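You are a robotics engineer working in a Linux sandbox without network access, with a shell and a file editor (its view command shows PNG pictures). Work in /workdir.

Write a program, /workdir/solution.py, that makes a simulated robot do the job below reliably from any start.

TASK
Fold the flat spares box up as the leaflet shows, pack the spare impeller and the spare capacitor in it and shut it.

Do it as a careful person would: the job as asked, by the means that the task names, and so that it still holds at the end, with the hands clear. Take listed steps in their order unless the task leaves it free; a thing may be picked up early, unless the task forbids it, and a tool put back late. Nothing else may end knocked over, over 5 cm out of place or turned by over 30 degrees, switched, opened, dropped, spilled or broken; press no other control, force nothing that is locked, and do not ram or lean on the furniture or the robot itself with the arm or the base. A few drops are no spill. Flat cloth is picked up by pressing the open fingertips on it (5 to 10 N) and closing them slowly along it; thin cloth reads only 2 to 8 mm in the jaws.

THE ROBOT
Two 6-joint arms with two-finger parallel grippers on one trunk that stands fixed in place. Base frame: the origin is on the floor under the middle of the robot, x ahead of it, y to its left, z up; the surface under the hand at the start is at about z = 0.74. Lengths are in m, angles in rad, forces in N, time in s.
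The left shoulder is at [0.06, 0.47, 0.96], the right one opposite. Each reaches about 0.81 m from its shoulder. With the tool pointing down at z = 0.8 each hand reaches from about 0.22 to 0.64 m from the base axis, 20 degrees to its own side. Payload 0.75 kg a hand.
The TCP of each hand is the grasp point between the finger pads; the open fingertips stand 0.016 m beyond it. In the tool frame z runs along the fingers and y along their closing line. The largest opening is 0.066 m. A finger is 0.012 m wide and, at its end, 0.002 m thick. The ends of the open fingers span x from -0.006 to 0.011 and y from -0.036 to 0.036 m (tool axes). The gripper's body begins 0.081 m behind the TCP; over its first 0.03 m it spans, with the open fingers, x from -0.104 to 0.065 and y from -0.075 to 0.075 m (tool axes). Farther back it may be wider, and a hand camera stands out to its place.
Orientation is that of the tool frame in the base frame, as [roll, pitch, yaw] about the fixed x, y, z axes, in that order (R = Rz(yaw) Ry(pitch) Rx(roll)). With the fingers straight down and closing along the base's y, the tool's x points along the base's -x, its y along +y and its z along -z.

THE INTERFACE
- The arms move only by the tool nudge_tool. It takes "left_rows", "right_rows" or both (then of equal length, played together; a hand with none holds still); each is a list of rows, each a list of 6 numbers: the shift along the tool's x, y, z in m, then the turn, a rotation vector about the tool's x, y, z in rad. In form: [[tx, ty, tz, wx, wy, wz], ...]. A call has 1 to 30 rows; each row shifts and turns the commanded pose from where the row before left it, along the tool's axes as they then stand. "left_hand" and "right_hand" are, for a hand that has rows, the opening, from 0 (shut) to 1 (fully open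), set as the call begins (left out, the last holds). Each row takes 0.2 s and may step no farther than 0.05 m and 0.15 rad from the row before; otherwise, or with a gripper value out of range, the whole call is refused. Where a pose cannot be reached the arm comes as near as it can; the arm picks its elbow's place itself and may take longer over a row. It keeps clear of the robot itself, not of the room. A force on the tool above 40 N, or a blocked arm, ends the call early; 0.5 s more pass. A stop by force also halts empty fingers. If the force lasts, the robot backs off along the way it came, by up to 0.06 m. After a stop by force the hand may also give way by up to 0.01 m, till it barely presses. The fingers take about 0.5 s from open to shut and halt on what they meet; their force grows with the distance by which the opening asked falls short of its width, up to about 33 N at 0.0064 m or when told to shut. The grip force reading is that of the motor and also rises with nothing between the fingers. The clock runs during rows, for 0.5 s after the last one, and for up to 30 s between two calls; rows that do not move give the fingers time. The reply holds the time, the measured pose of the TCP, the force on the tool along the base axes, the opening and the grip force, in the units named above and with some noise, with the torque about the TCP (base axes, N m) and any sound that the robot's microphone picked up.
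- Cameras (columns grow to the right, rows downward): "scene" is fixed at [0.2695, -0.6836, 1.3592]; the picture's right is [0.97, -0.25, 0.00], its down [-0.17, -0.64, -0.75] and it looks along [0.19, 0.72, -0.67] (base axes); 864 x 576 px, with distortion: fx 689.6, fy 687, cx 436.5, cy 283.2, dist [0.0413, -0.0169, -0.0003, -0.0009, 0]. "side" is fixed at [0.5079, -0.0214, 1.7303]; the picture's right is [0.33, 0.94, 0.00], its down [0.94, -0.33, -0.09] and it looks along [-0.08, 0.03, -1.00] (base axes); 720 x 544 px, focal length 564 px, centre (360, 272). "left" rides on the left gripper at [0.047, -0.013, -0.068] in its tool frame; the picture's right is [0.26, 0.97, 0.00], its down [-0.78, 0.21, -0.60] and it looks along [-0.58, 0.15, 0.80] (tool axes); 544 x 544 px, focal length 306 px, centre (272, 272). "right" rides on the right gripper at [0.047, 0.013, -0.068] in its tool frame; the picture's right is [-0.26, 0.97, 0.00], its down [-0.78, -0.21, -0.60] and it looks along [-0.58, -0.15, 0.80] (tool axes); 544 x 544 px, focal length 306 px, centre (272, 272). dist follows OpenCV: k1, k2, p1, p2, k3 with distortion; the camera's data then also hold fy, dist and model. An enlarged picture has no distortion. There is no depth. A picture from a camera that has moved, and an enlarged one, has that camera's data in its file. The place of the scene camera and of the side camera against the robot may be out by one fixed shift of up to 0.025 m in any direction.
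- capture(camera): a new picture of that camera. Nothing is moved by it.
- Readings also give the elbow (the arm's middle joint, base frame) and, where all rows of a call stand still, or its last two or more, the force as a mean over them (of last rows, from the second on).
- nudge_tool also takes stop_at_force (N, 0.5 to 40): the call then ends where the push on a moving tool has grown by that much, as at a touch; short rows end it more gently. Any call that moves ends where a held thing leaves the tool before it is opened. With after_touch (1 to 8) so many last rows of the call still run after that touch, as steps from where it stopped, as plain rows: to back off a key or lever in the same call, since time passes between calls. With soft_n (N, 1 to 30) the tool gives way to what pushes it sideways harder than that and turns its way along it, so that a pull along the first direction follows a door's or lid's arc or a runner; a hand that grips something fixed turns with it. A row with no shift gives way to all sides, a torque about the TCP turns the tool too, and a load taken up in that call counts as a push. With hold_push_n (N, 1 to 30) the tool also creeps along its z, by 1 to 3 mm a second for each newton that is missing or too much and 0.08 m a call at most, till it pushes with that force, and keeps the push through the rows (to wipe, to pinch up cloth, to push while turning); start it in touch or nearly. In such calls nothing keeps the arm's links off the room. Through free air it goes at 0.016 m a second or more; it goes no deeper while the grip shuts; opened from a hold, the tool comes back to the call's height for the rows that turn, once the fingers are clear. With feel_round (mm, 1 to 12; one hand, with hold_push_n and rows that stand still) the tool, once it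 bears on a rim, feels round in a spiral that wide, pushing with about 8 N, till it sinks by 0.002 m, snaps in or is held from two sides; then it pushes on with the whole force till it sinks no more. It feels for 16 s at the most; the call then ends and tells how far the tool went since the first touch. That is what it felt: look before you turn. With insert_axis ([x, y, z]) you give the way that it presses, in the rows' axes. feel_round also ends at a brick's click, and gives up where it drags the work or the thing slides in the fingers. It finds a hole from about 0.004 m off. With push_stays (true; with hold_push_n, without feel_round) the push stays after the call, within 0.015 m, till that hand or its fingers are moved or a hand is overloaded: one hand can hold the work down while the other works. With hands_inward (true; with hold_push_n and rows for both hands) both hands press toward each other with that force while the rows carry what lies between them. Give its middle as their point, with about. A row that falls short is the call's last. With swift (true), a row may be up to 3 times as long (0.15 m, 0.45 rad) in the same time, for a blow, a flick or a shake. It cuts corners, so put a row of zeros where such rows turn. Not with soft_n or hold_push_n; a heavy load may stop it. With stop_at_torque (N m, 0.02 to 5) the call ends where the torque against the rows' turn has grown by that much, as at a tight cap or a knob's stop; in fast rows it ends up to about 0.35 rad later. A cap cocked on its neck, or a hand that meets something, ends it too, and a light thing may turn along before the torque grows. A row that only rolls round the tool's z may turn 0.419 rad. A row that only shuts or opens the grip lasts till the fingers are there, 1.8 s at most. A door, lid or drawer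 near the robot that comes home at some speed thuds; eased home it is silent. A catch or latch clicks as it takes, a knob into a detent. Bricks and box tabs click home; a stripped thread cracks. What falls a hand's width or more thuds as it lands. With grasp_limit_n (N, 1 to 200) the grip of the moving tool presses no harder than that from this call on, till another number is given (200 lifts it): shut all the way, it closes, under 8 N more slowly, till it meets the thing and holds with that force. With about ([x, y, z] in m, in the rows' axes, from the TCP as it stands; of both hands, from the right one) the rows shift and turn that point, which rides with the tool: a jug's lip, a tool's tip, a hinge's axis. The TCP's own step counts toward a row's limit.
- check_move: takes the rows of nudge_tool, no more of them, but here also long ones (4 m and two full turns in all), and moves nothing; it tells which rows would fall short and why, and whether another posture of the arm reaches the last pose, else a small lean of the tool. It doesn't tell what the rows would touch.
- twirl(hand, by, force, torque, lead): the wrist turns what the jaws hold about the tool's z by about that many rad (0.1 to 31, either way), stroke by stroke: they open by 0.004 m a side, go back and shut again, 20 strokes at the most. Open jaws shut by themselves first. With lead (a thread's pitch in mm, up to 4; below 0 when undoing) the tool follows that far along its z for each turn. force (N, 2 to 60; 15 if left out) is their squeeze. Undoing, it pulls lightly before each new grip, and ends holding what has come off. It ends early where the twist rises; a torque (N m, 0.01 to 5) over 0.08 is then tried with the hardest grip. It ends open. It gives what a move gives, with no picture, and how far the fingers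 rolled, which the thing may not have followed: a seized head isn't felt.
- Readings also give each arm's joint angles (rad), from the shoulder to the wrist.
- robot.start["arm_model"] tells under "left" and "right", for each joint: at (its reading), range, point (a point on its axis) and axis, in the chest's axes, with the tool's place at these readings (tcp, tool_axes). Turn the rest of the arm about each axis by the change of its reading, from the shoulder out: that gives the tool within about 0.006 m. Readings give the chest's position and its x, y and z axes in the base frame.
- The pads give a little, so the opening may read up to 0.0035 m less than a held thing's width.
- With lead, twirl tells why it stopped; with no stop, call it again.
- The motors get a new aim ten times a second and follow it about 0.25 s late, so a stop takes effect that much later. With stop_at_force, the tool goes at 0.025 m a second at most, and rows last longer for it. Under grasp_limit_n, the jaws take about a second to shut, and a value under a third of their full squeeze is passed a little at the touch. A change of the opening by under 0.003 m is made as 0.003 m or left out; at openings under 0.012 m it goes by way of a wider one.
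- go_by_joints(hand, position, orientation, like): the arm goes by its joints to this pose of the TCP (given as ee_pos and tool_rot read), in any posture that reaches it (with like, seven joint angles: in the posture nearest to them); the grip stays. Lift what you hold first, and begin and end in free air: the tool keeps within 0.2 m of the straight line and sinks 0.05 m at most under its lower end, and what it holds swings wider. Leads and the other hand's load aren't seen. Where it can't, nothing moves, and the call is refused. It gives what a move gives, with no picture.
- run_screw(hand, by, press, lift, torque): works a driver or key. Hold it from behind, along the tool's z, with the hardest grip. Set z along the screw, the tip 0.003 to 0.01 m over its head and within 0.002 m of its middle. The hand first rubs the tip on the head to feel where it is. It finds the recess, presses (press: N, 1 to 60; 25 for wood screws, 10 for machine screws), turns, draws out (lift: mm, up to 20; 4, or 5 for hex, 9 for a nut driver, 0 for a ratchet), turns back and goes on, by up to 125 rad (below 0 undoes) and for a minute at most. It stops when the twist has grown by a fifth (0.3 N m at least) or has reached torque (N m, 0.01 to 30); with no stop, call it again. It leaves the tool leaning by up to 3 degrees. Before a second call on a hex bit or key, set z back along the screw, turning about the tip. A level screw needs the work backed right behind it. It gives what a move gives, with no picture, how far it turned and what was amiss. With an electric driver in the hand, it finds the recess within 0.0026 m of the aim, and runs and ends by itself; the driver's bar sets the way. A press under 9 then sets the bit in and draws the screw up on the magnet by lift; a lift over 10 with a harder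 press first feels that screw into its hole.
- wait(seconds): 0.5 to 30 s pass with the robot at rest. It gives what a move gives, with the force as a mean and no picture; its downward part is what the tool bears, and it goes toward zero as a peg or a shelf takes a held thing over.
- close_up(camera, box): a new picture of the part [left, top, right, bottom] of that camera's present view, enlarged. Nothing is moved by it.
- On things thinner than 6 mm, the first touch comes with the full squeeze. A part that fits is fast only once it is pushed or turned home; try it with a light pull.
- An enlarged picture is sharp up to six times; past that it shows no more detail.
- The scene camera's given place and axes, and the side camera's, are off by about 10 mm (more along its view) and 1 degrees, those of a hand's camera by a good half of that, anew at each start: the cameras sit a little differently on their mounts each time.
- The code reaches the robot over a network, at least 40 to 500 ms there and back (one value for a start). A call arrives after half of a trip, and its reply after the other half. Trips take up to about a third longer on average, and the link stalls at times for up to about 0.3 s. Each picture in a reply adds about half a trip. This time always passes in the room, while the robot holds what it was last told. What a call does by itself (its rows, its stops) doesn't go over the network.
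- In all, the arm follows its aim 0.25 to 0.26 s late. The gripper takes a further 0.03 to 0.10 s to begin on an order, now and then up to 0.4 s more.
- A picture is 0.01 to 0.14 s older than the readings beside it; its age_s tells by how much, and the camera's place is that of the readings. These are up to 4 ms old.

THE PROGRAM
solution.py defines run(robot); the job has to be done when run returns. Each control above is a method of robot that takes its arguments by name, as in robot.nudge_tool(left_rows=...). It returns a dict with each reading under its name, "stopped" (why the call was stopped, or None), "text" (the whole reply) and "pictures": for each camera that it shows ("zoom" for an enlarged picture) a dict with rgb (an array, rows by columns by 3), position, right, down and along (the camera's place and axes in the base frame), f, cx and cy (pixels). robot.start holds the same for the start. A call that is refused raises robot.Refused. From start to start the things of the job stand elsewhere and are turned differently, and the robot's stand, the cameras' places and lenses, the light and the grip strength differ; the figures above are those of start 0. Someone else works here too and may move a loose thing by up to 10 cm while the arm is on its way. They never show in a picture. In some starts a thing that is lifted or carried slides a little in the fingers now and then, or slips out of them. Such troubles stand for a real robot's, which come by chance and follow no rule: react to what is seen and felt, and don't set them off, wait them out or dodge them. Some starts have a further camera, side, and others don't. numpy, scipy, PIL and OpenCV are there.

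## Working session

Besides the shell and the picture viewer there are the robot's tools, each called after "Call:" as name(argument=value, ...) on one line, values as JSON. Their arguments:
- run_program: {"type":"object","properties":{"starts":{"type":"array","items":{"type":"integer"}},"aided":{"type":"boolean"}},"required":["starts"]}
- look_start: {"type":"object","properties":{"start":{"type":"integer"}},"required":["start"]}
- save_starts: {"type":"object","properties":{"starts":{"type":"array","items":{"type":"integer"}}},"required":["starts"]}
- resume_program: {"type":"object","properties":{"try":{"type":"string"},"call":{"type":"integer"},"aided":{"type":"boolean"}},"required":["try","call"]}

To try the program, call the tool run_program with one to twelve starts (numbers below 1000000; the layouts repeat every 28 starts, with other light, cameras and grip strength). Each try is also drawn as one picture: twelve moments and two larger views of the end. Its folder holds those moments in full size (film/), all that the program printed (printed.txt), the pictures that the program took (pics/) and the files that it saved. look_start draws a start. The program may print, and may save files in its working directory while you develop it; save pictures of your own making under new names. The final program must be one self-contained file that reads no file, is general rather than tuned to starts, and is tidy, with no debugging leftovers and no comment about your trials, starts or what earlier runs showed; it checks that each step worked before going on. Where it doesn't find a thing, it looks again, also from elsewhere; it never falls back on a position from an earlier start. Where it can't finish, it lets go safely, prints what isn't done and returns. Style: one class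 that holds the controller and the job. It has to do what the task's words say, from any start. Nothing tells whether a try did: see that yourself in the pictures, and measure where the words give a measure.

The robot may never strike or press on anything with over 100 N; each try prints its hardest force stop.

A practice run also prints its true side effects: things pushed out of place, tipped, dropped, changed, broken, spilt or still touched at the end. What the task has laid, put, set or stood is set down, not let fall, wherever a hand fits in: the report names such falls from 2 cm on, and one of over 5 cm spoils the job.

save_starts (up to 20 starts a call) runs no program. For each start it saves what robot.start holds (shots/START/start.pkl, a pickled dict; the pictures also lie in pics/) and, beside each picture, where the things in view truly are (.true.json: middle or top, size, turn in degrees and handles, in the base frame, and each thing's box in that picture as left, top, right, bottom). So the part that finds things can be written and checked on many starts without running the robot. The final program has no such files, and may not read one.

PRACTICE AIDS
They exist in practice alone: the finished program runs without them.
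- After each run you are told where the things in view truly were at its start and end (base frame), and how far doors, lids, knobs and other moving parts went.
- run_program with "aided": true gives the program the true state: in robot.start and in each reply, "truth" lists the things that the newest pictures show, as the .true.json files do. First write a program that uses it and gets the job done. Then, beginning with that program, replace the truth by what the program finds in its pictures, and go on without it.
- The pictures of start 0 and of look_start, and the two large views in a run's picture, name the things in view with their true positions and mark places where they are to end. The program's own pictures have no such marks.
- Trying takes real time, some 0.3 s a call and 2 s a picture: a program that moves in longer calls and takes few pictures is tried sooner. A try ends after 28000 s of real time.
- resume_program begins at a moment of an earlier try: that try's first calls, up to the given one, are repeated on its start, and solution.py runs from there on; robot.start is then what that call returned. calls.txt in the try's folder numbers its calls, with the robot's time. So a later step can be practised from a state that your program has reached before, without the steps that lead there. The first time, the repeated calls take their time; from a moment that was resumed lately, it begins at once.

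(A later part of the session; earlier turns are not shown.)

Call:
run_program(starts=[29,30,31,33,34,35,36,38], aided=true)

```text
start 29: the program ran to its end; ended at 1051 s after 614 calls; force stops 0; side effects: none; picture: runs/087_start29/film.png
truly, at the start (base frame, m): flat spares box middle [0.464, -0.022, 0.741], turned -12.0 degrees; spare impeller middle [0.411, -0.302, 0.752], turned 77.0 degrees; flat spares box inside top [0.464, -0.021, 0.743], turned -12.0 degrees; spare capacitor middle [0.381, 0.312, 0.752], turned 75.0 degrees; flat spares box left front ear middle [0.325, -0.097, 0.741], turned to -0.0 degrees (shut 90.0, open 0.0); flat spares box wall top middle [0.437, -0.146, 0.741], turned to -0.0 degrees (shut 90.0, open 0.0); flat spares box inner wall middle [0.431, -0.172, 0.741], turned to 0.0 degrees (shut 90.0, open 0.0); flat spares box front wall middle [0.442, -0.12, 0.741], turned to -0.0 degrees (shut 90.0, open 0.0); flat spares box left side middle [0.347, 0.004, 0.741], turned to 0.0 degrees (shut 90.0, open 0.0); flat spares box left back ear middle [0.368, 0.101, 0.741], turned to 0.0 degrees (shut 90.0, open 0.0); flat spares box left lid wing middle [0.399, 0.195, 0.741], turned to 0.0 degrees (shut 90.0, open 0.0); flat spares box right front ear middle [0.559, -0.148, 0.741], turned to -0.0 degrees (shut 90.0, open 0.0); flat spares box back wall middle [0.485, 0.076, 0.741], turned to -0.0 degrees (shut 90.0, open 0.0); flat spares box lid middle [0.506, 0.168, 0.741], turned to 0.0 degrees (shut 90.0, open 0.0); flat spares box right side middle [0.581, -0.048, 0.741], turned to 0.0 degrees (shut 90.0, open 0.0); flat spares box lid flap middle [0.525, 0.257, 0.741], turned to 0.0 degrees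 (shut 90.0, open 0.0)
truly, at the end (base frame, m): flat spares box middle [0.397, -0.082, 0.741], turned 0.0 degrees; spare impeller middle [0.421, -0.081, 0.755], turned 75.0 degrees; flat spares box inside top [0.397, -0.08, 0.743], turned 0.0 degrees; spare capacitor middle [0.339, -0.083, 0.755], turned 179.0 degrees; flat spares box wall top middle [0.397, -0.155, 0.789], turned to 87.1 degrees (shut 90.0, open 0.0); flat spares box left front ear middle [0.329, -0.155, 0.765], turned to 89.6 degrees (shut 90.0, open 0.0); flat spares box front wall middle [0.397, -0.158, 0.765], turned to 89.4 degrees (shut 90.0, open 0.0); flat spares box inner wall middle [0.397, -0.151, 0.766], turned to 92.0 degrees (shut 90.0, open 0.0); flat spares box lid flap middle [0.397, -0.147, 0.765], turned to 85.6 degrees (shut 90.0, open 0.0); flat spares box right front ear middle [0.464, -0.155, 0.765], turned to 89.6 degrees (shut 90.0, open 0.0); flat spares box lid middle [0.397, -0.075, 0.787], turned to 94.1 degrees (shut 90.0, open 0.0); flat spares box left side middle [0.3, -0.081, 0.765], turned to 89.5 degrees (shut 90.0, open 0.0); flat spares box left lid wing middle [0.307, -0.077, 0.769], turned to 97.8 degrees (shut 90.0, open 0.0); flat spares box right lid wing middle [0.486, -0.077, 0.769], turned to 100.3 degrees (shut 90.0, open 0.0); flat spares box right side middle [0.493, -0.082, 0.765], turned to 89.4 degrees (shut 90.0, open 0.0); flat spares box left back ear middle [0.327, -0.008, 0.765], turned to 89.4 degrees (shut 90.0, open 0.0)
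truly, parts that move: flat spares box left front ear turns from 90 (shut) to 0 (open) degrees: -0 at the start, -60.7 to 160.1 on the way, 89.6 at the end; flat spares box wall top turns from 90 (shut) to 0 (open) degrees: -0 at the start, -0 to 98.6 on the way, 87.1 at the end; flat spares box inner wall turns from 90 (shut) to 0 (open) degrees: 0 at the start, 0 to 109.6 on the way, 92 at the end; flat spares box front wall turns from 90 (shut) to 0 (open) degrees: -0 at the start, -0.1 to 90.7 on the way, 89.4 at the end; flat spares box left side turns from 90 (shut) to 0 (open) degrees: 0 at the start, -0.7 to 155.2 on the way, 89.5 at the end; flat spares box left back ear turns from 90 (shut) to 0 (open) degrees: 0 at the start, -60.7 to 159.4 on the way, 89.4 at the end; flat spares box left lid wing turns from 90 (shut) to 0 (open) degrees: 0 at the start, 0 to 166.7 on the way, 97.8 at the end; flat spares box right front ear turns from 90 (shut) to 0 (open) degrees: -0 at the start, -74.6 to 159.4 on the way, 89.6 at the end
The box is folded, packed and shut.

start 30: the program ran to its end; ended at 1115 s after 591 calls; force stops 0; side effects: none; picture: runs/087_start30/film.png
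truly, at the start (base frame, m): flat spares box middle [0.444, -0.095, 0.741], turned 13.0 degrees; spare impeller middle [0.573, -0.442, 0.752], turned -121.0 degrees; flat spares box inside top [0.444, -0.093, 0.743], turned 13.0 degrees; spare capacitor middle [0.424, 0.295, 0.752], turned 20.0 degrees; flat spares box left lid wing middle [0.292, 0.073, 0.741], turned to 0.0 degrees (shut 90.0, open 0.0); flat spares box lid middle [0.4, 0.095, 0.741], turned to 0.0 degrees (shut 90.0, open 0.0); flat spares box lid flap middle [0.379, 0.183, 0.741], turned to 0.0 degrees (shut 90.0, open 0.0); flat spares box back wall middle [0.421, 0.002, 0.741], turned to -0.0 degrees (shut 90.0, open 0.0); flat spares box left back ear middle [0.305, -0.026, 0.741], turned to 0.0 degrees (shut 90.0, open 0.0); flat spares box right lid wing middle [0.506, 0.123, 0.741], turned to 0.0 degrees (shut 90.0, open 0.0); flat spares box right back ear middle [0.538, 0.029, 0.741], turned to 0.0 degrees (shut 90.0, open 0.0); flat spares box left side middle [0.327, -0.123, 0.741], turned to 0.0 degrees (shut 90.0, open 0.0); flat spares box right side middle [0.561, -0.068, 0.741], turned to 0.0 degrees (shut 90.0, open 0.0); flat spares box front wall middle [0.467, -0.193, 0.741], turned to -0.0 degrees (shut 90.0, open 0.0); flat spares box left front ear middle [0.351, -0.222, 0.741], turned to -0.0 degrees (shut 90.0, open 0.0); flat spares box wall top middle [0.474, -0.219, 0.741], turned to -0.0 degrees (shut 90.0, open 0.0)
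truly, at the end (base frame, m): flat spares box middle [0.388, -0.093, 0.741], turned -1.0 degrees; flat spares box wall top middle [0.387, -0.166, 0.789], turned to 86.6 degrees (shut 90.0, open 0.0); flat spares box front wall middle [0.387, -0.169, 0.765], turned to 89.4 degrees (shut 90.0, open 0.0); flat spares box inner wall middle [0.387, -0.162, 0.766], turned to 92.5 degrees (shut 90.0, open 0.0); flat spares box lid flap middle [0.388, -0.158, 0.765], turned to 85.5 degrees (shut 90.0, open 0.0); flat spares box right front ear middle [0.455, -0.167, 0.765], turned to 89.6 degrees (shut 90.0, open 0.0); flat spares box lid middle [0.388, -0.086, 0.786], turned to 94.2 degrees (shut 90.0, open 0.0); flat spares box left side middle [0.292, -0.091, 0.765], turned to 89.5 degrees (shut 90.0, open 0.0); flat spares box left lid wing middle [0.298, -0.087, 0.768], turned to 96.1 degrees (shut 90.0, open 0.0); flat spares box right lid wing middle [0.477, -0.089, 0.769], turned to 100.5 degrees (shut 90.0, open 0.0); flat spares box right side middle [0.485, -0.094, 0.765], turned to 89.5 degrees (shut 90.0, open 0.0); flat spares box back wall middle [0.389, -0.015, 0.765], turned to 87.5 degrees (shut 90.0, open 0.0); flat spares box right back ear middle [0.459, -0.02, 0.765], turned to 89.4 degrees (shut 90.0, open 0.0)
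truly, parts that move: flat spares box left lid wing turns from 90 (shut) to 0 (open) degrees: 0 at the start, 0 to 165.5 on the way, 96.1 at the end; flat spares box lid turns from 90 (shut) to 0 (open) degrees: 0 at the start, -0.7 to 94.2 on the way, 94.2 at the end; flat spares box lid flap turns from 90 (shut) to 0 (open) degrees: 0 at the start, 0 to 112.5 on the way, 85.5 at the end; flat spares box back wall turns from 90 (shut) to 0 (open) degrees: -0 at the start, -3.1 to 90.5 on the way, 87.5 at the end; flat spares box left back ear turns from 90 (shut) to 0 (open) degrees: 0 at the start, -55.5 to 158 on the way, 89.4 at the end; flat spares box right lid wing turns from 90 (shut) to 0 (open) degrees: 0 at the start, 0 to 172 on the way, 100.5 at the end; flat spares box right back ear turns from 90 (shut) to 0 (open) degrees: 0 at the start, -72.1 to 155.7 on the way, 89.4 at the end; flat spares box left side turns from 90 (shut) to 0 (open) degrees: 0 at the start, -0.5 to 153.6 on the way, 89.5 at the end
The box is folded, packed and shut.

start 31: the program ran to its end; ended at 1313 s after 811 calls; force stops 0; side effects: none; picture: runs/087_start31/film.png
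truly, at the start (base frame, m): flat spares box middle [0.381, -0.003, 0.741], turned 12.0 degrees; spare impeller middle [0.453, -0.299, 0.752], turned 33.0 degrees; flat spares box inside top [0.381, -0.001, 0.743], turned 12.0 degrees; spare capacitor middle [0.546, 0.248, 0.752], turned 125.0 degrees; flat spares box back wall middle [0.36, 0.095, 0.741], turned to -0.0 degrees (shut 90.0, open 0.0); flat spares box lid middle [0.34, 0.188, 0.741], turned to 0.0 degrees (shut 90.0, open 0.0); flat spares box left back ear middle [0.243, 0.069, 0.741], turned to 0.0 degrees (shut 90.0, open 0.0); flat spares box left lid wing middle [0.232, 0.168, 0.741], turned to 0.0 degrees (shut 90.0, open 0.0); flat spares box right back ear middle [0.477, 0.12, 0.741], turned to 0.0 degrees (shut 90.0, open 0.0); flat spares box left side middle [0.264, -0.028, 0.741], turned to 0.0 degrees (shut 90.0, open 0.0); flat spares box right lid wing middle [0.446, 0.214, 0.741], turned to 0.0 degrees (shut 90.0, open 0.0); flat spares box left front ear middle [0.285, -0.128, 0.741], turned to -0.0 degrees (shut 90.0, open 0.0); flat spares box right side middle [0.499, 0.023, 0.741], turned to 0.0 degrees (shut 90.0, open 0.0); flat spares box lid flap middle [0.321, 0.277, 0.741], turned to 0.0 degrees (shut 90.0, open 0.0); flat spares box wall top middle [0.408, -0.127, 0.741], turned to -0.0 degrees (shut 90.0, open 0.0); flat spares box inner wall middle [0.414, -0.153, 0.741], turned to 0.0 degrees (shut 90.0, open 0.0)
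truly, at the end (base frame, m): flat spares box middle [0.394, -0.085, 0.741], turned -1.0 degrees; spare impeller middle [0.419, -0.084, 0.755], turned -158.0 degrees; flat spares box inside top [0.394, -0.083, 0.743], turned -1.0 degrees; flat spares box wall top middle [0.393, -0.158, 0.789], turned to 86.8 degrees (shut 90.0, open 0.0); flat spares box left front ear middle [0.325, -0.157, 0.765], turned to 89.6 degrees (shut 90.0, open 0.0); flat spares box front wall middle [0.393, -0.162, 0.765], turned to 89.4 degrees (shut 90.0, open 0.0); flat spares box inner wall middle [0.393, -0.155, 0.766], turned to 92.3 degrees (shut 90.0, open 0.0); flat spares box lid flap middle [0.393, -0.15, 0.766], turned to 85.6 degrees (shut 90.0, open 0.0); flat spares box right front ear middle [0.46, -0.159, 0.765], turned to 89.6 degrees (shut 90.0, open 0.0); flat spares box lid middle [0.394, -0.078, 0.787], turned to 94.1 degrees (shut 90.0, open 0.0); flat spares box left side middle [0.297, -0.083, 0.765], turned to 90.0 degrees (shut 90.0, open 0.0); flat spares box left lid wing middle [0.304, -0.079, 0.769], turned to 97.0 degrees (shut 90.0, open 0.0); flat spares box right lid wing middle [0.483, -0.082, 0.769], turned to 100.5 degrees (shut 90.0, open 0.0); flat spares box right side middle [0.49, -0.086, 0.765], turned to 90.0 degrees (shut 90.0, open 0.0); flat spares box left back ear middle [0.325, -0.01, 0.765], turned to 89.4 degrees (shut 90.0, open 0.0); flat spares box back wall middle [0.395, -0.007, 0.765], turned to 87.5 degrees (shut 90.0, open 0.0)
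truly, parts that move: flat spares box back wall turns from 90 (shut) to 0 (open) degrees: -0 at the start, -4 to 90.5 on the way, 87.5 at the end; flat spares box lid turns from 90 (shut) to 0 (open) degrees: 0 at the start, -1.4 to 94.1 on the way, 94.1 at the end; flat spares box left back ear turns from 90 (shut) to 0 (open) degrees: 0 at the start, -65.6 to 158.1 on the way, 89.4 at the end; flat spares box left lid wing turns from 90 (shut) to 0 (open) degrees: 0 at the start, 0 to 165.5 on the way, 97 at the end; flat spares box right back ear turns from 90 (shut) to 0 (open) degrees: 0 at the start, -73.1 to 159.4 on the way, 89.4 at the end; flat spares box left side turns from 90 (shut) to 0 (open) degrees: 0 at the start, -0.7 to 156.7 on the way, 90 at the end; flat spares box right lid wing turns from 90 (shut) to 0 (open) degrees: 0 at the start, 0 to 172 on the way, 100.5 at the end; flat spares box left front ear turns from 90 (shut) to 0 (open) degrees: -0 at the start, -65.7 to 159.9 on the way, 89.6 at the end
The box is folded, packed and shut.

start 33: the program ran to its end; ended at 1105 s after 602 calls; force stops 0; side effects: none; picture: runs/087_start33/film.png
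truly, at the start (base frame, m): flat spares box middle [0.387, -0.017, 0.741], turned -14.0 degrees; spare impeller middle [0.534, -0.287, 0.752], turned -124.0 degrees; flat spares box inside top [0.387, -0.015, 0.743], turned -14.0 degrees; spare capacitor middle [0.41, 0.456, 0.752], turned 113.0 degrees; flat spares box wall top middle [0.355, -0.14, 0.741], turned to -0.0 degrees (shut 90.0, open 0.0); flat spares box front wall middle [0.362, -0.114, 0.741], turned to -0.0 degrees (shut 90.0, open 0.0); flat spares box inner wall middle [0.349, -0.166, 0.741], turned to 0.0 degrees (shut 90.0, open 0.0); flat spares box right front ear middle [0.478, -0.146, 0.741], turned to -0.0 degrees (shut 90.0, open 0.0); flat spares box right side middle [0.503, -0.047, 0.741], turned to 0.0 degrees (shut 90.0, open 0.0); flat spares box left front ear middle [0.245, -0.087, 0.741], turned to -0.0 degrees (shut 90.0, open 0.0); flat spares box left back ear middle [0.295, 0.109, 0.741], turned to 0.0 degrees (shut 90.0, open 0.0); flat spares box left lid wing middle [0.329, 0.202, 0.741], turned to 0.0 degrees (shut 90.0, open 0.0); flat spares box left side middle [0.27, 0.012, 0.741], turned to 0.0 degrees (shut 90.0, open 0.0); flat spares box lid middle [0.435, 0.172, 0.741], turned to 0.0 degrees (shut 90.0, open 0.0); flat spares box back wall middle [0.411, 0.08, 0.741], turned to -0.0 degrees (shut 90.0, open 0.0); flat spares box right back ear middle [0.527, 0.05, 0.741], turned to 0.0 degrees (shut 90.0, open 0.0)
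truly, at the end (base frame, m): flat spares box middle [0.395, -0.086, 0.741], turned -1.0 degrees; spare impeller middle [0.423, -0.083, 0.755], turned 63.0 degrees; flat spares box wall top middle [0.394, -0.159, 0.789], turned to 87.7 degrees (shut 90.0, open 0.0); flat spares box left front ear middle [0.326, -0.158, 0.765], turned to 89.6 degrees (shut 90.0, open 0.0); flat spares box front wall middle [0.394, -0.163, 0.765], turned to 89.4 degrees (shut 90.0, open 0.0); flat spares box inner wall middle [0.394, -0.156, 0.766], turned to 91.6 degrees (shut 90.0, open 0.0); flat spares box lid flap middle [0.394, -0.151, 0.765], turned to 85.4 degrees (shut 90.0, open 0.0); flat spares box lid middle [0.395, -0.079, 0.787], turned to 94.1 degrees (shut 90.0, open 0.0); flat spares box left side middle [0.298, -0.084, 0.765], turned to 89.5 degrees (shut 90.0, open 0.0); flat spares box left lid wing middle [0.304, -0.08, 0.769], turned to 94.5 degrees (shut 90.0, open 0.0); flat spares box right lid wing middle [0.484, -0.083, 0.769], turned to 100.2 degrees (shut 90.0, open 0.0); flat spares box right side middle [0.491, -0.087, 0.765], turned to 89.5 degrees (shut 90.0, open 0.0); flat spares box left back ear middle [0.325, -0.011, 0.765], turned to 89.4 degrees (shut 90.0, open 0.0); flat spares box back wall middle [0.396, -0.008, 0.765], turned to 87.5 degrees (shut 90.0, open 0.0); flat spares box right back ear middle [0.466, -0.013, 0.765], turned to 89.4 degrees (shut 90.0, open 0.0)
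truly, parts that move: flat spares box wall top turns from 90 (shut) to 0 (open) degrees: -0 at the start, -0 to 98.7 on the way, 87.7 at the end; flat spares box front wall turns from 90 (shut) to 0 (open) degrees: -0 at the start, -0.2 to 90.7 on the way, 89.4 at the end; flat spares box inner wall turns from 90 (shut) to 0 (open) degrees: 0 at the start, 0 to 109.5 on the way, 91.6 at the end; flat spares box right front ear turns from 90 (shut) to 0 (open) degrees: -0 at the start, -70 to 159.1 on the way, 89.6 at the end; flat spares box right side turns from 90 (shut) to 0 (open) degrees: 0 at the start, -0.3 to 158.1 on the way, 89.5 at the end; flat spares box left front ear turns from 90 (shut) to 0 (open) degrees: -0 at the start, -64.6 to 159.7 on the way, 89.6 at the end; flat spares box left back ear turns from 90 (shut) to 0 (open) degrees: 0 at the start, -64.6 to 159.6 on the way, 89.4 at the end; flat spares box left lid wing turns from 90 (shut) to 0 (open) degrees: 0 at the start, 0 to 163 on the way, 94.5 at the end
The box is folded, packed and shut.

start 34: the program ran to its end; ended at 1090 s after 622 calls; force stops 0; side effects: none; picture: runs/087_start34/film.png
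truly, at the start (base frame, m): flat spares box middle [0.483, -0.005, 0.741], turned -170.0 degrees; spare impeller middle [0.42, -0.425, 0.752], turned -51.0 degrees; flat spares box inside top [0.483, -0.007, 0.743], turned -170.0 degrees; spare capacitor middle [0.519, 0.259, 0.752], turned -82.0 degrees; flat spares box inner wall middle [0.458, 0.146, 0.741], turned to 0.0 degrees (shut 90.0, open 0.0); flat spares box wall top middle [0.462, 0.12, 0.741], turned to -0.0 degrees (shut 90.0, open 0.0); flat spares box right front ear middle [0.348, 0.076, 0.741], turned to -0.0 degrees (shut 90.0, open 0.0); flat spares box front wall middle [0.466, 0.094, 0.741], turned to -0.0 degrees (shut 90.0, open 0.0); flat spares box right side middle [0.365, -0.025, 0.741], turned to 0.0 degrees (shut 90.0, open 0.0); flat spares box right lid wing middle [0.407, -0.219, 0.741], turned to 0.0 degrees (shut 90.0, open 0.0); flat spares box left front ear middle [0.585, 0.115, 0.741], turned to -0.0 degrees (shut 90.0, open 0.0); flat spares box right back ear middle [0.381, -0.124, 0.741], turned to 0.0 degrees (shut 90.0, open 0.0); flat spares box lid middle [0.515, -0.198, 0.741], turned to 0.0 degrees (shut 90.0, open 0.0); flat spares box left side middle [0.602, 0.014, 0.741], turned to 0.0 degrees (shut 90.0, open 0.0); flat spares box back wall middle [0.5, -0.104, 0.741], turned to -0.0 degrees (shut 90.0, open 0.0); flat spares box lid flap middle [0.53, -0.287, 0.741], turned to 0.0 degrees (shut 90.0, open 0.0)
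truly, at the end (base frame, m): flat spares box middle [0.395, 0.095, 0.741], turned -178.0 degrees; spare impeller middle [0.367, 0.09, 0.755], turned -49.0 degrees; flat spares box inside top [0.395, 0.093, 0.743], turned -178.0 degrees; flat spares box wall top middle [0.393, 0.168, 0.789], turned to 85.2 degrees (shut 90.0, open 0.0); flat spares box right front ear middle [0.325, 0.166, 0.765], turned to 89.6 degrees (shut 90.0, open 0.0); flat spares box front wall middle [0.392, 0.171, 0.765], turned to 89.4 degrees (shut 90.0, open 0.0); flat spares box inner wall middle [0.393, 0.164, 0.766], turned to 93.9 degrees (shut 90.0, open 0.0); flat spares box lid flap middle [0.393, 0.16, 0.765], turned to 85.6 degrees (shut 90.0, open 0.0); flat spares box left front ear middle [0.46, 0.17, 0.765], turned to 89.6 degrees (shut 90.0, open 0.0); flat spares box lid middle [0.395, 0.087, 0.787], turned to 94.1 degrees (shut 90.0, open 0.0); flat spares box right side middle [0.298, 0.092, 0.765], turned to 89.8 degrees (shut 90.0, open 0.0); flat spares box right lid wing middle [0.304, 0.088, 0.769], turned to 94.9 degrees (shut 90.0, open 0.0); flat spares box left lid wing middle [0.484, 0.092, 0.769], turned to 98.1 degrees (shut 90.0, open 0.0); flat spares box left side middle [0.491, 0.097, 0.765], turned to 89.6 degrees (shut 90.0, open 0.0); flat spares box right back ear middle [0.326, 0.019, 0.765], turned to 89.4 degrees (shut 90.0, open 0.0); flat spares box back wall middle [0.397, 0.017, 0.765], turned to 87.5 degrees (shut 90.0, open 0.0)
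truly, parts that move: flat spares box inner wall turns from 90 (shut) to 0 (open) degrees: 0 at the start, 0 to 111.3 on the way, 93.9 at the end; flat spares box wall top turns from 90 (shut) to 0 (open) degrees: -0 at the start, -0 to 98.7 on the way, 85.2 at the end; flat spares box right front ear turns from 90 (shut) to 0 (open) degrees: -0 at the start, -59.3 to 159.2 on the way, 89.6 at the end; flat spares box front wall turns from 90 (shut) to 0 (open) degrees: -0 at the start, -0.2 to 90.6 on the way, 89.4 at the end; flat spares box right side turns from 90 (shut) to 0 (open) degrees: 0 at the start, -0.9 to 154.8 on the way, 89.8 at the end; flat spares box right lid wing turns from 90 (shut) to 0 (open) degrees: 0 at the start, 0 to 161.6 on the way, 94.9 at the end; flat spares box left front ear turns from 90 (shut) to 0 (open) degrees: -0 at the start, -66.6 to 159.2 on the way, 89.6 at the end; flat spares box right back ear turns from 90 (shut) to 0 (open) degrees: 0 at the start, -59.2 to 158.9 on the way, 89.4 at the end
The box is folded, packed and shut.

start 35: the program ran to its end; ended at 1024 s after 560 calls; force stops 0; side effects: none; picture: runs/087_start35/film.png
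truly, at the start (base frame, m): flat spares box middle [0.376, -0.051, 0.741], turned 12.0 degrees; spare impeller middle [0.489, -0.36, 0.752], turned 1.0 degrees; flat spares box inside top [0.376, -0.05, 0.743], turned 12.0 degrees; spare capacitor middle [0.451, 0.333, 0.752], turned -134.0 degrees; flat spares box lid middle [0.336, 0.14, 0.741], turned to 0.0 degrees (shut 90.0, open 0.0); flat spares box back wall middle [0.356, 0.047, 0.741], turned to -0.0 degrees (shut 90.0, open 0.0); flat spares box left lid wing middle [0.228, 0.12, 0.741], turned to 0.0 degrees (shut 90.0, open 0.0); flat spares box lid flap middle [0.318, 0.228, 0.741], turned to 0.0 degrees (shut 90.0, open 0.0); flat spares box right lid wing middle [0.443, 0.165, 0.741], turned to 0.0 degrees (shut 90.0, open 0.0); flat spares box left back ear middle [0.238, 0.022, 0.741], turned to 0.0 degrees (shut 90.0, open 0.0); flat spares box right back ear middle [0.473, 0.071, 0.741], turned to 0.0 degrees (shut 90.0, open 0.0); flat spares box left front ear middle [0.279, -0.176, 0.741], turned to -0.0 degrees (shut 90.0, open 0.0); flat spares box front wall middle [0.397, -0.15, 0.741], turned to -0.0 degrees (shut 90.0, open 0.0); flat spares box left side middle [0.258, -0.076, 0.741], turned to 0.0 degrees (shut 90.0, open 0.0); flat spares box wall top middle [0.402, -0.176, 0.741], turned to -0.0 degrees (shut 90.0, open 0.0); flat spares box inner wall middle [0.407, -0.202, 0.741], turned to 0.0 degrees (shut 90.0, open 0.0)
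truly, at the end (base frame, m): flat spares box middle [0.392, -0.091, 0.741], turned -1.0 degrees; spare impeller middle [0.421, -0.092, 0.755], turned -176.0 degrees; flat spares box inside top [0.392, -0.089, 0.743], turned -1.0 degrees; flat spares box wall top middle [0.39, -0.164, 0.789], turned to 85.9 degrees (shut 90.0, open 0.0); flat spares box left front ear middle [0.323, -0.163, 0.765], turned to 89.6 degrees (shut 90.0, open 0.0); flat spares box front wall middle [0.39, -0.167, 0.765], turned to 89.4 degrees (shut 90.0, open 0.0); flat spares box inner wall middle [0.39, -0.16, 0.766], turned to 93.3 degrees (shut 90.0, open 0.0); flat spares box lid flap middle [0.39, -0.156, 0.765], turned to 85.3 degrees (shut 90.0, open 0.0); flat spares box right front ear middle [0.458, -0.165, 0.765], turned to 89.6 degrees (shut 90.0, open 0.0); flat spares box lid middle [0.392, -0.084, 0.786], turned to 94.4 degrees (shut 90.0, open 0.0); flat spares box left side middle [0.295, -0.089, 0.765], turned to 89.5 degrees (shut 90.0, open 0.0); flat spares box left lid wing middle [0.302, -0.084, 0.768], turned to 96.0 degrees (shut 90.0, open 0.0); flat spares box right lid wing middle [0.481, -0.088, 0.768], turned to 100.7 degrees (shut 90.0, open 0.0); flat spares box right side middle [0.488, -0.093, 0.765], turned to 89.5 degrees (shut 90.0, open 0.0); flat spares box left back ear middle [0.323, -0.016, 0.765], turned to 89.4 degrees (shut 90.0, open 0.0); flat spares box back wall middle [0.393, -0.013, 0.765], turned to 87.5 degrees (shut 90.0, open 0.0)
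truly, parts that move: flat spares box lid turns from 90 (shut) to 0 (open) degrees: 0 at the start, -0.7 to 94.4 on the way, 94.4 at the end; flat spares box back wall turns from 90 (shut) to 0 (open) degrees: -0 at the start, -1.6 to 90.5 on the way, 87.5 at the end; flat spares box left lid wing turns from 90 (shut) to 0 (open) degrees: 0 at the start, 0 to 165.4 on the way, 96 at the end; flat spares box lid flap turns from 90 (shut) to 0 (open) degrees: 0 at the start, 0 to 104 on the way, 85.3 at the end; flat spares box right lid wing turns from 90 (shut) to 0 (open) degrees: 0 at the start, 0 to 172 on the way, 100.7 at the end; flat spares box left back ear turns from 90 (shut) to 0 (open) degrees: 0 at the start, -58.8 to 159.2 on the way, 89.4 at the end; flat spares box right back ear turns from 90 (shut) to 0 (open) degrees: 0 at the start, -66.4 to 158 on the way, 89.4 at the end; flat spares box left front ear turns from 90 (shut) to 0 (open) degrees: -0 at the start, -58.8 to 159.8 on the way, 89.6 at the end
The box is folded, packed and shut.

start 36: the program ran to its end; ended at 989 s after 630 calls; force stops 0; side effects: none; picture: runs/087_start36/film.png
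truly, at the start (base frame, m): flat spares box middle [0.382, -0.096, 0.741], turned -17.0 degrees; spare impeller middle [0.52, -0.403, 0.752], turned -5.0 degrees; flat spares box inside top [0.383, -0.094, 0.743], turned -17.0 degrees; spare capacitor middle [0.372, 0.267, 0.752], turned -88.0 degrees; flat spares box left lid wing middle [0.336, 0.126, 0.741], turned to 0.0 degrees (shut 90.0, open 0.0); flat spares box inner wall middle [0.337, -0.242, 0.741], turned to 0.0 degrees (shut 90.0, open 0.0); flat spares box left back ear middle [0.297, 0.035, 0.741], turned to 0.0 degrees (shut 90.0, open 0.0); flat spares box wall top middle [0.345, -0.217, 0.741], turned to -0.0 degrees (shut 90.0, open 0.0); flat spares box front wall middle [0.352, -0.191, 0.741], turned to -0.0 degrees (shut 90.0, open 0.0); flat spares box lid middle [0.44, 0.091, 0.741], turned to 0.0 degrees (shut 90.0, open 0.0); flat spares box back wall middle [0.412, 0.0, 0.741], turned to -0.0 degrees (shut 90.0, open 0.0); flat spares box right front ear middle [0.466, -0.229, 0.741], turned to -0.0 degrees (shut 90.0, open 0.0); flat spares box left side middle [0.267, -0.06, 0.741], turned to 0.0 degrees (shut 90.0, open 0.0); flat spares box lid flap middle [0.467, 0.177, 0.741], turned to 0.0 degrees (shut 90.0, open 0.0); flat spares box left front ear middle [0.237, -0.158, 0.741], turned to -0.0 degrees (shut 90.0, open 0.0); flat spares box right side middle [0.497, -0.131, 0.741], turned to 0.0 degrees (shut 90.0, open 0.0)
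truly, at the end (base frame, m): flat spares box middle [0.4, -0.085, 0.741], turned 0.0 degrees; spare impeller middle [0.43, -0.087, 0.755], turned -9.0 degrees; flat spares box inside top [0.4, -0.084, 0.743], turned 0.0 degrees; spare capacitor middle [0.34, -0.085, 0.755], turned 1.0 degrees; flat spares box wall top middle [0.4, -0.159, 0.789], turned to 87.7 degrees (shut 90.0, open 0.0); flat spares box front wall middle [0.4, -0.162, 0.765], turned to 89.4 degrees (shut 90.0, open 0.0); flat spares box inner wall middle [0.4, -0.155, 0.766], turned to 92.3 degrees (shut 90.0, open 0.0); flat spares box lid flap middle [0.4, -0.151, 0.765], turned to 84.3 degrees (shut 90.0, open 0.0); flat spares box lid middle [0.4, -0.078, 0.786], turned to 94.4 degrees (shut 90.0, open 0.0); flat spares box left side middle [0.303, -0.085, 0.765], turned to 89.6 degrees (shut 90.0, open 0.0); flat spares box left lid wing middle [0.31, -0.081, 0.768], turned to 96.3 degrees (shut 90.0, open 0.0); flat spares box right lid wing middle [0.489, -0.081, 0.768], turned to 100.0 degrees (shut 90.0, open 0.0); flat spares box right side middle [0.497, -0.086, 0.765], turned to 89.7 degrees (shut 90.0, open 0.0); flat spares box left back ear middle [0.33, -0.012, 0.765], turned to 89.4 degrees (shut 90.0, open 0.0); flat spares box back wall middle [0.4, -0.008, 0.765], turned to 87.5 degrees (shut 90.0, open 0.0)
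truly, parts that move: flat spares box left lid wing turns from 90 (shut) to 0 (open) degrees: 0 at the start, 0 to 164.8 on the way, 96.3 at the end; flat spares box inner wall turns from 90 (shut) to 0 (open) degrees: 0 at the start, 0 to 109 on the way, 92.3 at the end; flat spares box left back ear turns from 90 (shut) to 0 (open) degrees: 0 at the start, -58.9 to 158.8 on the way, 89.4 at the end; flat spares box wall top turns from 90 (shut) to 0 (open) degrees: -0 at the start, -0 to 98.6 on the way, 87.7 at the end; flat spares box front wall turns from 90 (shut) to 0 (open) degrees: -0 at the start, -0 to 90.6 on the way, 89.4 at the end; flat spares box lid turns from 90 (shut) to 0 (open) degrees: 0 at the start, -0.6 to 94.4 on the way, 94.4 at the end; flat spares box back wall turns from 90 (shut) to 0 (open) degrees: -0 at the start, -1.4 to 90.5 on the way, 87.5 at the end; flat spares box right front ear turns from 90 (shut) to 0 (open) degrees: -0 at the start, -68 to 157.8 on the way, 89.6 at the end
The box is folded, packed and shut.

start 38: the program ran to its end; ended at 1009 s after 590 calls; force stops 0; side effects: none; picture: runs/087_start38/film.png
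truly, at the start (base frame, m): flat spares box middle [0.435, -0.127, 0.741], turned 16.0 degrees; spare impeller middle [0.487, -0.409, 0.752], turned 177.0 degrees; flat spares box inside top [0.435, -0.125, 0.743], turned 16.0 degrees; spare capacitor middle [0.385, 0.246, 0.752], turned 114.0 degrees; flat spares box lid middle [0.383, 0.061, 0.741], turned to 0.0 degrees (shut 90.0, open 0.0); flat spares box left lid wing middle [0.276, 0.034, 0.741], turned to 0.0 degrees (shut 90.0, open 0.0); flat spares box back wall middle [0.408, -0.03, 0.741], turned to -0.0 degrees (shut 90.0, open 0.0); flat spares box lid flap middle [0.358, 0.148, 0.741], turned to 0.0 degrees (shut 90.0, open 0.0); flat spares box left back ear middle [0.293, -0.063, 0.741], turned to 0.0 degrees (shut 90.0, open 0.0); flat spares box right lid wing middle [0.488, 0.094, 0.741], turned to 0.0 degrees (shut 90.0, open 0.0); flat spares box left front ear middle [0.347, -0.258, 0.741], turned to -0.0 degrees (shut 90.0, open 0.0); flat spares box right back ear middle [0.524, 0.001, 0.741], turned to 0.0 degrees (shut 90.0, open 0.0); flat spares box left side middle [0.32, -0.159, 0.741], turned to 0.0 degrees (shut 90.0, open 0.0); flat spares box front wall middle [0.462, -0.224, 0.741], turned to -0.0 degrees (shut 90.0, open 0.0); flat spares box wall top middle [0.469, -0.249, 0.741], turned to -0.0 degrees (shut 90.0, open 0.0); flat spares box inner wall middle [0.477, -0.275, 0.741], turned to 0.0 degrees (shut 90.0, open 0.0)
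truly, at the end (base frame, m): flat spares box middle [0.397, -0.083, 0.741], turned 0.0 degrees; spare impeller middle [0.424, -0.083, 0.755], turned 176.0 degrees; flat spares box inside top [0.397, -0.082, 0.743], turned 0.0 degrees; flat spares box wall top middle [0.397, -0.157, 0.789], turned to 88.1 degrees (shut 90.0, open 0.0); flat spares box left front ear middle [0.329, -0.157, 0.765], turned to 89.6 degrees (shut 90.0, open 0.0); flat spares box front wall middle [0.397, -0.16, 0.765], turned to 89.4 degrees (shut 90.0, open 0.0); flat spares box inner wall middle [0.397, -0.154, 0.766], turned to 92.4 degrees (shut 90.0, open 0.0); flat spares box lid flap middle [0.397, -0.149, 0.766], turned to 84.1 degrees (shut 90.0, open 0.0); flat spares box right front ear middle [0.464, -0.157, 0.765], turned to 89.6 degrees (shut 90.0, open 0.0); flat spares box lid middle [0.397, -0.076, 0.787], turned to 94.0 degrees (shut 90.0, open 0.0); flat spares box left side middle [0.3, -0.084, 0.765], turned to 89.4 degrees (shut 90.0, open 0.0); flat spares box left lid wing middle [0.306, -0.079, 0.769], turned to 95.5 degrees (shut 90.0, open 0.0); flat spares box right lid wing middle [0.485, -0.078, 0.769], turned to 100.6 degrees (shut 90.0, open 0.0); flat spares box right side middle [0.493, -0.083, 0.765], turned to 89.4 degrees (shut 90.0, open 0.0); flat spares box left back ear middle [0.326, -0.01, 0.765], turned to 89.4 degrees (shut 90.0, open 0.0); flat spares box back wall middle [0.396, -0.006, 0.765], turned to 87.5 degrees (shut 90.0, open 0.0)
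truly, parts that move: flat spares box lid turns from 90 (shut) to 0 (open) degrees: 0 at the start, -0.7 to 94 on the way, 94 at the end; flat spares box left lid wing turns from 90 (shut) to 0 (open) degrees: 0 at the start, 0 to 162.8 on the way, 95.5 at the end; flat spares box back wall turns from 90 (shut) to 0 (open) degrees: -0 at the start, -2.1 to 90.5 on the way, 87.5 at the end; flat spares box lid flap turns from 90 (shut) to 0 (open) degrees: 0 at the start, 0 to 106.3 on the way, 84.1 at the end; flat spares box left back ear turns from 90 (shut) to 0 (open) degrees: 0 at the start, -59.2 to 160 on the way, 89.4 at the end; flat spares box right lid wing turns from 90 (shut) to 0 (open) degrees: 0 at the start, 0 to 172 on the way, 100.6 at the end; flat spares box left front ear turns from 90 (shut) to 0 (open) degrees: -0 at the start, -59.3 to 160.3 on the way, 89.6 at the end; flat spares box right back ear turns from 90 (shut) to 0 (open) degrees: 0 at the start, -72.5 to 158.3 on the way, 89.4 at the end
The box is folded, packed and shut.
```

```bash
cd /workdir; ls runs | tail -30; grep -n "FAIL\|STOP\|GIVE\|DONE\|lies" runs/087_start*/log.txt | head -80
```

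```text
077_start2
077_start3
077_start6
077_start8
078_start18
079_start18
080_start15
081_start18
082_start18
083_start28
083_start29
083_start32
083_start37
083_start39
083_start40
083_start43
083_start46
084_start43
085_start29
085_start39
085_start43
086_start39
087_start29
087_start30
087_start31
087_start33
087_start34
087_start35
087_start36
087_start38
runs/087_start29/log.txt:26:DONE find_blank 102 cpu 7
runs/087_start29/log.txt:52:DONE make_room 171 cpu 1
runs/087_start29/log.txt:132:  see fold_side:7 195 FAIL 35/86 2/2 144/216 172/235 moved 0,0 err 2,-5 0.8 side+=20(94) ear+=0(-41) rear+=0(-41) |  @388,-15,741 1 0 rel -2,5
runs/087_start29/log.txt:135:DONE fold_sides 327 cpu 7
runs/087_start29/log.txt:157:DONE fold_front_ears 380 cpu 2
runs/087_start29/log.txt:209:DONE fold_front_wall 496 cpu 3
runs/087_start29/log.txt:236:DONE fold_back_ears 567 cpu 1
runs/087_start29/log.txt:311:DONE fold_wings_and_flap 734 cpu 6
runs/087_start29/log.txt:325:DONE raise_back_wall 770 cpu 1
runs/087_start29/log.txt:348:  lies True imp@372,-19,755/-14/0 cap@507,432,752/76/0
runs/087_start29/log.txt:364:  lies True imp@372,-19,755/-14/0 cap@368,63,755/90/0
runs/087_start29/log.txt:365:DONE pack_spares 929 cpu 2
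runs/087_start29/log.txt:395:  see tuck_lid_in:13 595 FAIL 52/69 35/35 128/177 139/258 moved 0,0 err 0,2 0.6 ear-=96(90) top=93(87) back=51(87) lid=48(93) flap=58(87) |  @397,-81,741 0 0 rel 1,-2
runs/087_start29/log.txt:402:  see press_lid_f:14 611 FAIL 1/75 131/254 127/172 110/224 moved 0,0 err 0,-4 0.8 side-=94(90) ear-=96(90) top=94(87) back=51(88) lid=48(94) flap=58(86) |  @397,-82,741 0 0 rel 0,4
runs/087_start29/log.txt:403:DONE shut_lid 1042 cpu 3
runs/087_start30/log.txt:26:DONE find_blank 113 cpu 8
runs/087_start30/log.txt:44:DONE make_room 193 cpu 2
runs/087_start30/log.txt:113:  see fold_side:7 177 FAIL 33/95 8/10 175/262 190/232 moved 0,0 err 3,-1 0.5 side+=20(94) ear+=0(-40) rear+=0(-40) | 
runs/087_start30/log.txt:116:DONE fold_sides 353 cpu 6
runs/087_start30/log.txt:137:DONE fold_front_ears 410 cpu 2
runs/087_start30/log.txt:154:  see raise_front:27 239 FAIL 4/4 78/106 159/252 151/198 moved 0,0 err -2,0 1.3 ear-=96(92) front=0(50) top=0(1) inner=0(1) |  @387,-18,741 1 0 rel 2,0
runs/087_start30/log.txt:177:DONE fold_front_wall 511 cpu 3
runs/087_start30/log.txt:204:DONE fold_back_ears 588 cpu 1
runs/087_start30/log.txt:278:DONE fold_wings_and_flap 771 cpu 6
runs/087_start30/log.txt:292:DONE raise_back_wall 808 cpu 1
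runs/087_start30/log.txt:315:  lies True imp@361,-30,755/-87/0 cap@510,431,752/20/0
runs/087_start30/log.txt:331:  lies True imp@361,-30,755/-87/0 cap@363,54,755/91/0
runs/087_start30/log.txt:332:DONE pack_spares 967 cpu 3
runs/087_start30/log.txt:361:  see tuck_lid_in:13 560 FAIL 39/39 24/24 204/205 41/199 moved 0,0 err 4,10 -0.6 ear-=96(90) rear-=94(89) back=88(87) lid=92(92) | 
runs/087_start30/log.txt:362:  see tuck_lid_in:13 560 FAIL 38/40 24/24 100/170 33/210 moved 0,0 err 4,10 -0.6 ear-=96(90) rear-=94(89) back=51(87) lid=48(92) flap=58(87) | 
runs/087_start30/log.txt:363:  see tuck_lid_in:13 564 FAIL 39/39 24/24 267/268 47/283 moved 0,0 err 4,10 -0.6 ear-=96(90) rear-=94(89) back=88(87) lid=92(92) | 
runs/087_start30/log.txt:364:  see tuck_lid_in:13 564 FAIL 38/38 24/24 235/266 65/285 moved 0,0 err 4,10 -0.6 ear-=96(90) rear-=94(89) back=51(87) lid=48(92) flap=58(87) | 
runs/087_start30/log.txt:372:  see tuck_lid_in:13 572 FAIL 65/75 87/136 172/297 119/201 moved 0,0 err 4,10 -0.6 ear-=96(90) rear-=94(89) back=51(87) lid=48(92) flap=58(87) |  @388,-92,741 -1 0 rel -4,-10
runs/087_start30/log.txt:379:  see press_lid_f:14 588 FAIL 41/43 97/172 87/192 49/86 moved 0,0 err 5,0 -0.3 side-=94(90) ear-=96(90) rear-=94(89) back=51(88) lid=48(94) flap=58(86) |  @388,-93,741 -1 0 rel -5,0
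runs/087_start30/log.txt:380:DONE shut_lid 1104 cpu 5
runs/087_start31/log.txt:26:DONE find_blank 107 cpu 8
runs/087_start31/log.txt:52:DONE make_room 179 cpu 1
runs/087_start31/log.txt:70:STOP stopped in row 13 (left hand): the held thing left the tool; the commanded pose is now the measured one
runs/087_start31/log.txt:242:  see fold_side:7 392 FAIL 25/93 2/2 183/248 169/208 moved 0,0 err 5,-1 0.6 side+=20(94) ear+=0(-40) rear+=0(-40) |  @377,-18,741 0 0 rel -5,1
runs/087_start31/log.txt:245:DONE fold_sides 560 cpu 14
runs/087_start31/log.txt:266:DONE fold_front_ears 614 cpu 1
runs/087_start31/log.txt:322:DONE fold_front_wall 747 cpu 3
runs/087_start31/log.txt:349:DONE fold_back_ears 823 cpu 2
runs/087_start31/log.txt:423:DONE fold_wings_and_flap 1000 cpu 6
runs/087_start31/log.txt:436:DONE raise_back_wall 1037 cpu 1
runs/087_start31/log.txt:456:STOP stopped in row 5 (right hand): the force on the tool changed by as much as was asked; the commanded pose now lies on the row's line, as far along as t
runs/087_start31/log.txt:460:  lies True imp@365,-27,755/113/0 cap@498,435,752/126/0
runs/087_start31/log.txt:476:  lies True imp@364,-27,755/113/0 cap@364,53,755/90/0
runs/087_start31/log.txt:477:DONE pack_spares 1184 cpu 3
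runs/087_start31/log.txt:514:  see press_lid_f:14 808 FAIL 20/32 158/268 49/65 102/276 moved 0,0 err 5,-3 0.3 rear+=96(89) back=51(88) lid=48(94) flap=58(86) |  @394,-85,741 -1 0 rel -5,3
runs/087_start31/log.txt:515:DONE shut_lid 1303 cpu 4
runs/087_start33/log.txt:26:DONE find_blank 104 cpu 8
runs/087_start33/log.txt:55:DONE make_room 266 cpu 3
runs/087_start33/log.txt:116:  see fold_side:7 189 FAIL 32/62 0/0 139/204 181/261 moved 0,0 err 2,1 -0.4 side-=20(94) ear-=0(-36) rear-=0(-36) |  @380,-18,741 -1 0 rel -2,-1
runs/087_start33/log.txt:126:  see fold_side:7 202 FAIL 30/76 5/5 143/219 175/260 moved 0,0 err 3,-1 -0.1 side+=20(94) ear+=0(-39) rear+=0(-39) |  @380,-17,741 -1 0 rel -3,1
runs/087_start33/log.txt:129:DONE fold_sides 416 cpu 7
runs/087_start33/log.txt:150:DONE fold_front_ears 469 cpu 2
runs/087_start33/log.txt:167:  see raise_front:27 264 FAIL 0/2 70/121 85/190 252/318 moved 0,0 err -1,-3 1.3 ear-=96(91) front=0(49) top=0(1) inner=0(1) |  @386,-16,741 1 0 rel 1,3
runs/087_start33/log.txt:190:DONE fold_front_wall 564 cpu 2
runs/087_start33/log.txt:217:DONE fold_back_ears 637 cpu 1
runs/087_start33/log.txt:291:DONE fold_wings_and_flap 806 cpu 6
runs/087_start33/log.txt:304:DONE raise_back_wall 842 cpu 1
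runs/087_start33/log.txt:327:  lies True imp@374,-28,755/-26/0 cap@410,456,752/113/0
runs/087_start33/log.txt:343:  lies True imp@374,-28,755/-26/0 cap@370,58,755/90/0
runs/087_start33/log.txt:344:DONE pack_spares 983 cpu 2
runs/087_start33/log.txt:380:  see press_lid_f:14 599 FAIL 27/42 140/261 117/161 127/175 moved 0,0 err 3,0 -0.1 ear-=96(90) back=51(88) lid=48(94) flap=58(85) |  @395,-86,741 -1 0 rel -3,0
runs/087_start33/log.txt:381:DONE shut_lid 1096 cpu 3
runs/087_start34/log.txt:26:DONE find_blank 103 cpu 7
runs/087_start34/log.txt:44:DONE make_room 182 cpu 2
runs/087_start34/log.txt:128:  see fold_side:7 202 FAIL 9/9 32/77 160/232 169/251 moved 0,0 err -1,-2 0.2 side+=20(93) ear+=0(-36) rear+=0(-36) |  @387,18,741 -179 0 rel 1,-2
runs/087_start34/log.txt:131:DONE fold_sides 353 cpu 8
runs/087_start34/log.txt:152:DONE fold_front_ears 405 cpu 2
runs/087_start34/log.txt:196:DONE fold_front_wall 510 cpu 2
runs/087_start34/log.txt:223:DONE fold_back_ears 582 cpu 1
runs/087_start34/log.txt:298:DONE fold_wings_and_flap 751 cpu 6
runs/087_start34/log.txt:312:DONE raise_back_wall 786 cpu 1
runs/087_start34/log.txt:335:  lies True imp@379,-23,755/40/0 cap@505,432,752/-82/0
runs/087_start34/log.txt:356:STOP stopped in row 6 (left hand): the force on the tool changed by as much as was asked; the commanded pose now lies on the row's line, as far along as th
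runs/087_start34/log.txt:360:  lies True imp@379,-23,755/40/0 cap@375,63,755/-91/0
runs/087_start34/log.txt:361:DONE pack_spares 966 cpu 3
```

```bash
cd /workdir/new; wc -l f*.py; cat f7_job.py f9_run.py
```

```text
  266 f0_geometry.py
  182 f1_motion.py
  341 f2_sight.py
   63 f3_hands.py
  271 f4_tray.py
  231 f5_lid.py
  260 f6_spares.py
   37 f7_job.py
    4 f9_run.py
 1655 total

    # ------------------------------------------------------------------ the job

    def withdraw(self):
        """Set down what a hand still holds, open both hands and take them up and away."""
        for hand in HANDS:
            self.restart(hand)
            if self.reply[hand + '_finger_force'] > 15 and self.gap(hand) > 12:
                self.go(hand, (self.aim(hand)[0] * (X + Y) + 5 * Z,), step=4, stop_at_force=10)
            self.let_go(hand)
        self.stand_aside()

    def persist(self, step):
        """Do a step; after trouble let go, look at the box afresh and take the step up again from where it stands."""
        try:
            step()
        except (RuntimeError, self.robot.Refused):
            self.withdraw()
            self.locate(dict.fromkeys(self.angles, 10.))
            step()

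    def run(self):
        steps = [('finding the blank', self.find_blank), ('making room for it', self.make_room),
                 ('folding the sides', self.fold_sides), ('folding the front ears', self.fold_front_ears),
                 ('folding the front wall', self.fold_front_wall), ('folding the back ears', self.fold_back_ears),
                 ('folding the wings and the flap', self.fold_wings_and_flap), ('raising the back wall', self.raise_back_wall),
                 ('packing the spares', self.pack_spares), ('shutting the lid', self.shut_lid)]
        try:
            while steps:
                self.persist(steps[0][1])
                steps.pop(0)
            self.stand_aside()
            print('The box is folded, packed and shut.')
        except (RuntimeError, self.robot.Refused) as trouble:
            print(f'Stopped: {trouble}. Not done: {", ".join(name for name, _ in steps)}.')
            with suppress(RuntimeError, self.robot.Refused):
                self.withdraw()


def run(robot):
    BoxPacker(robot).run()
```

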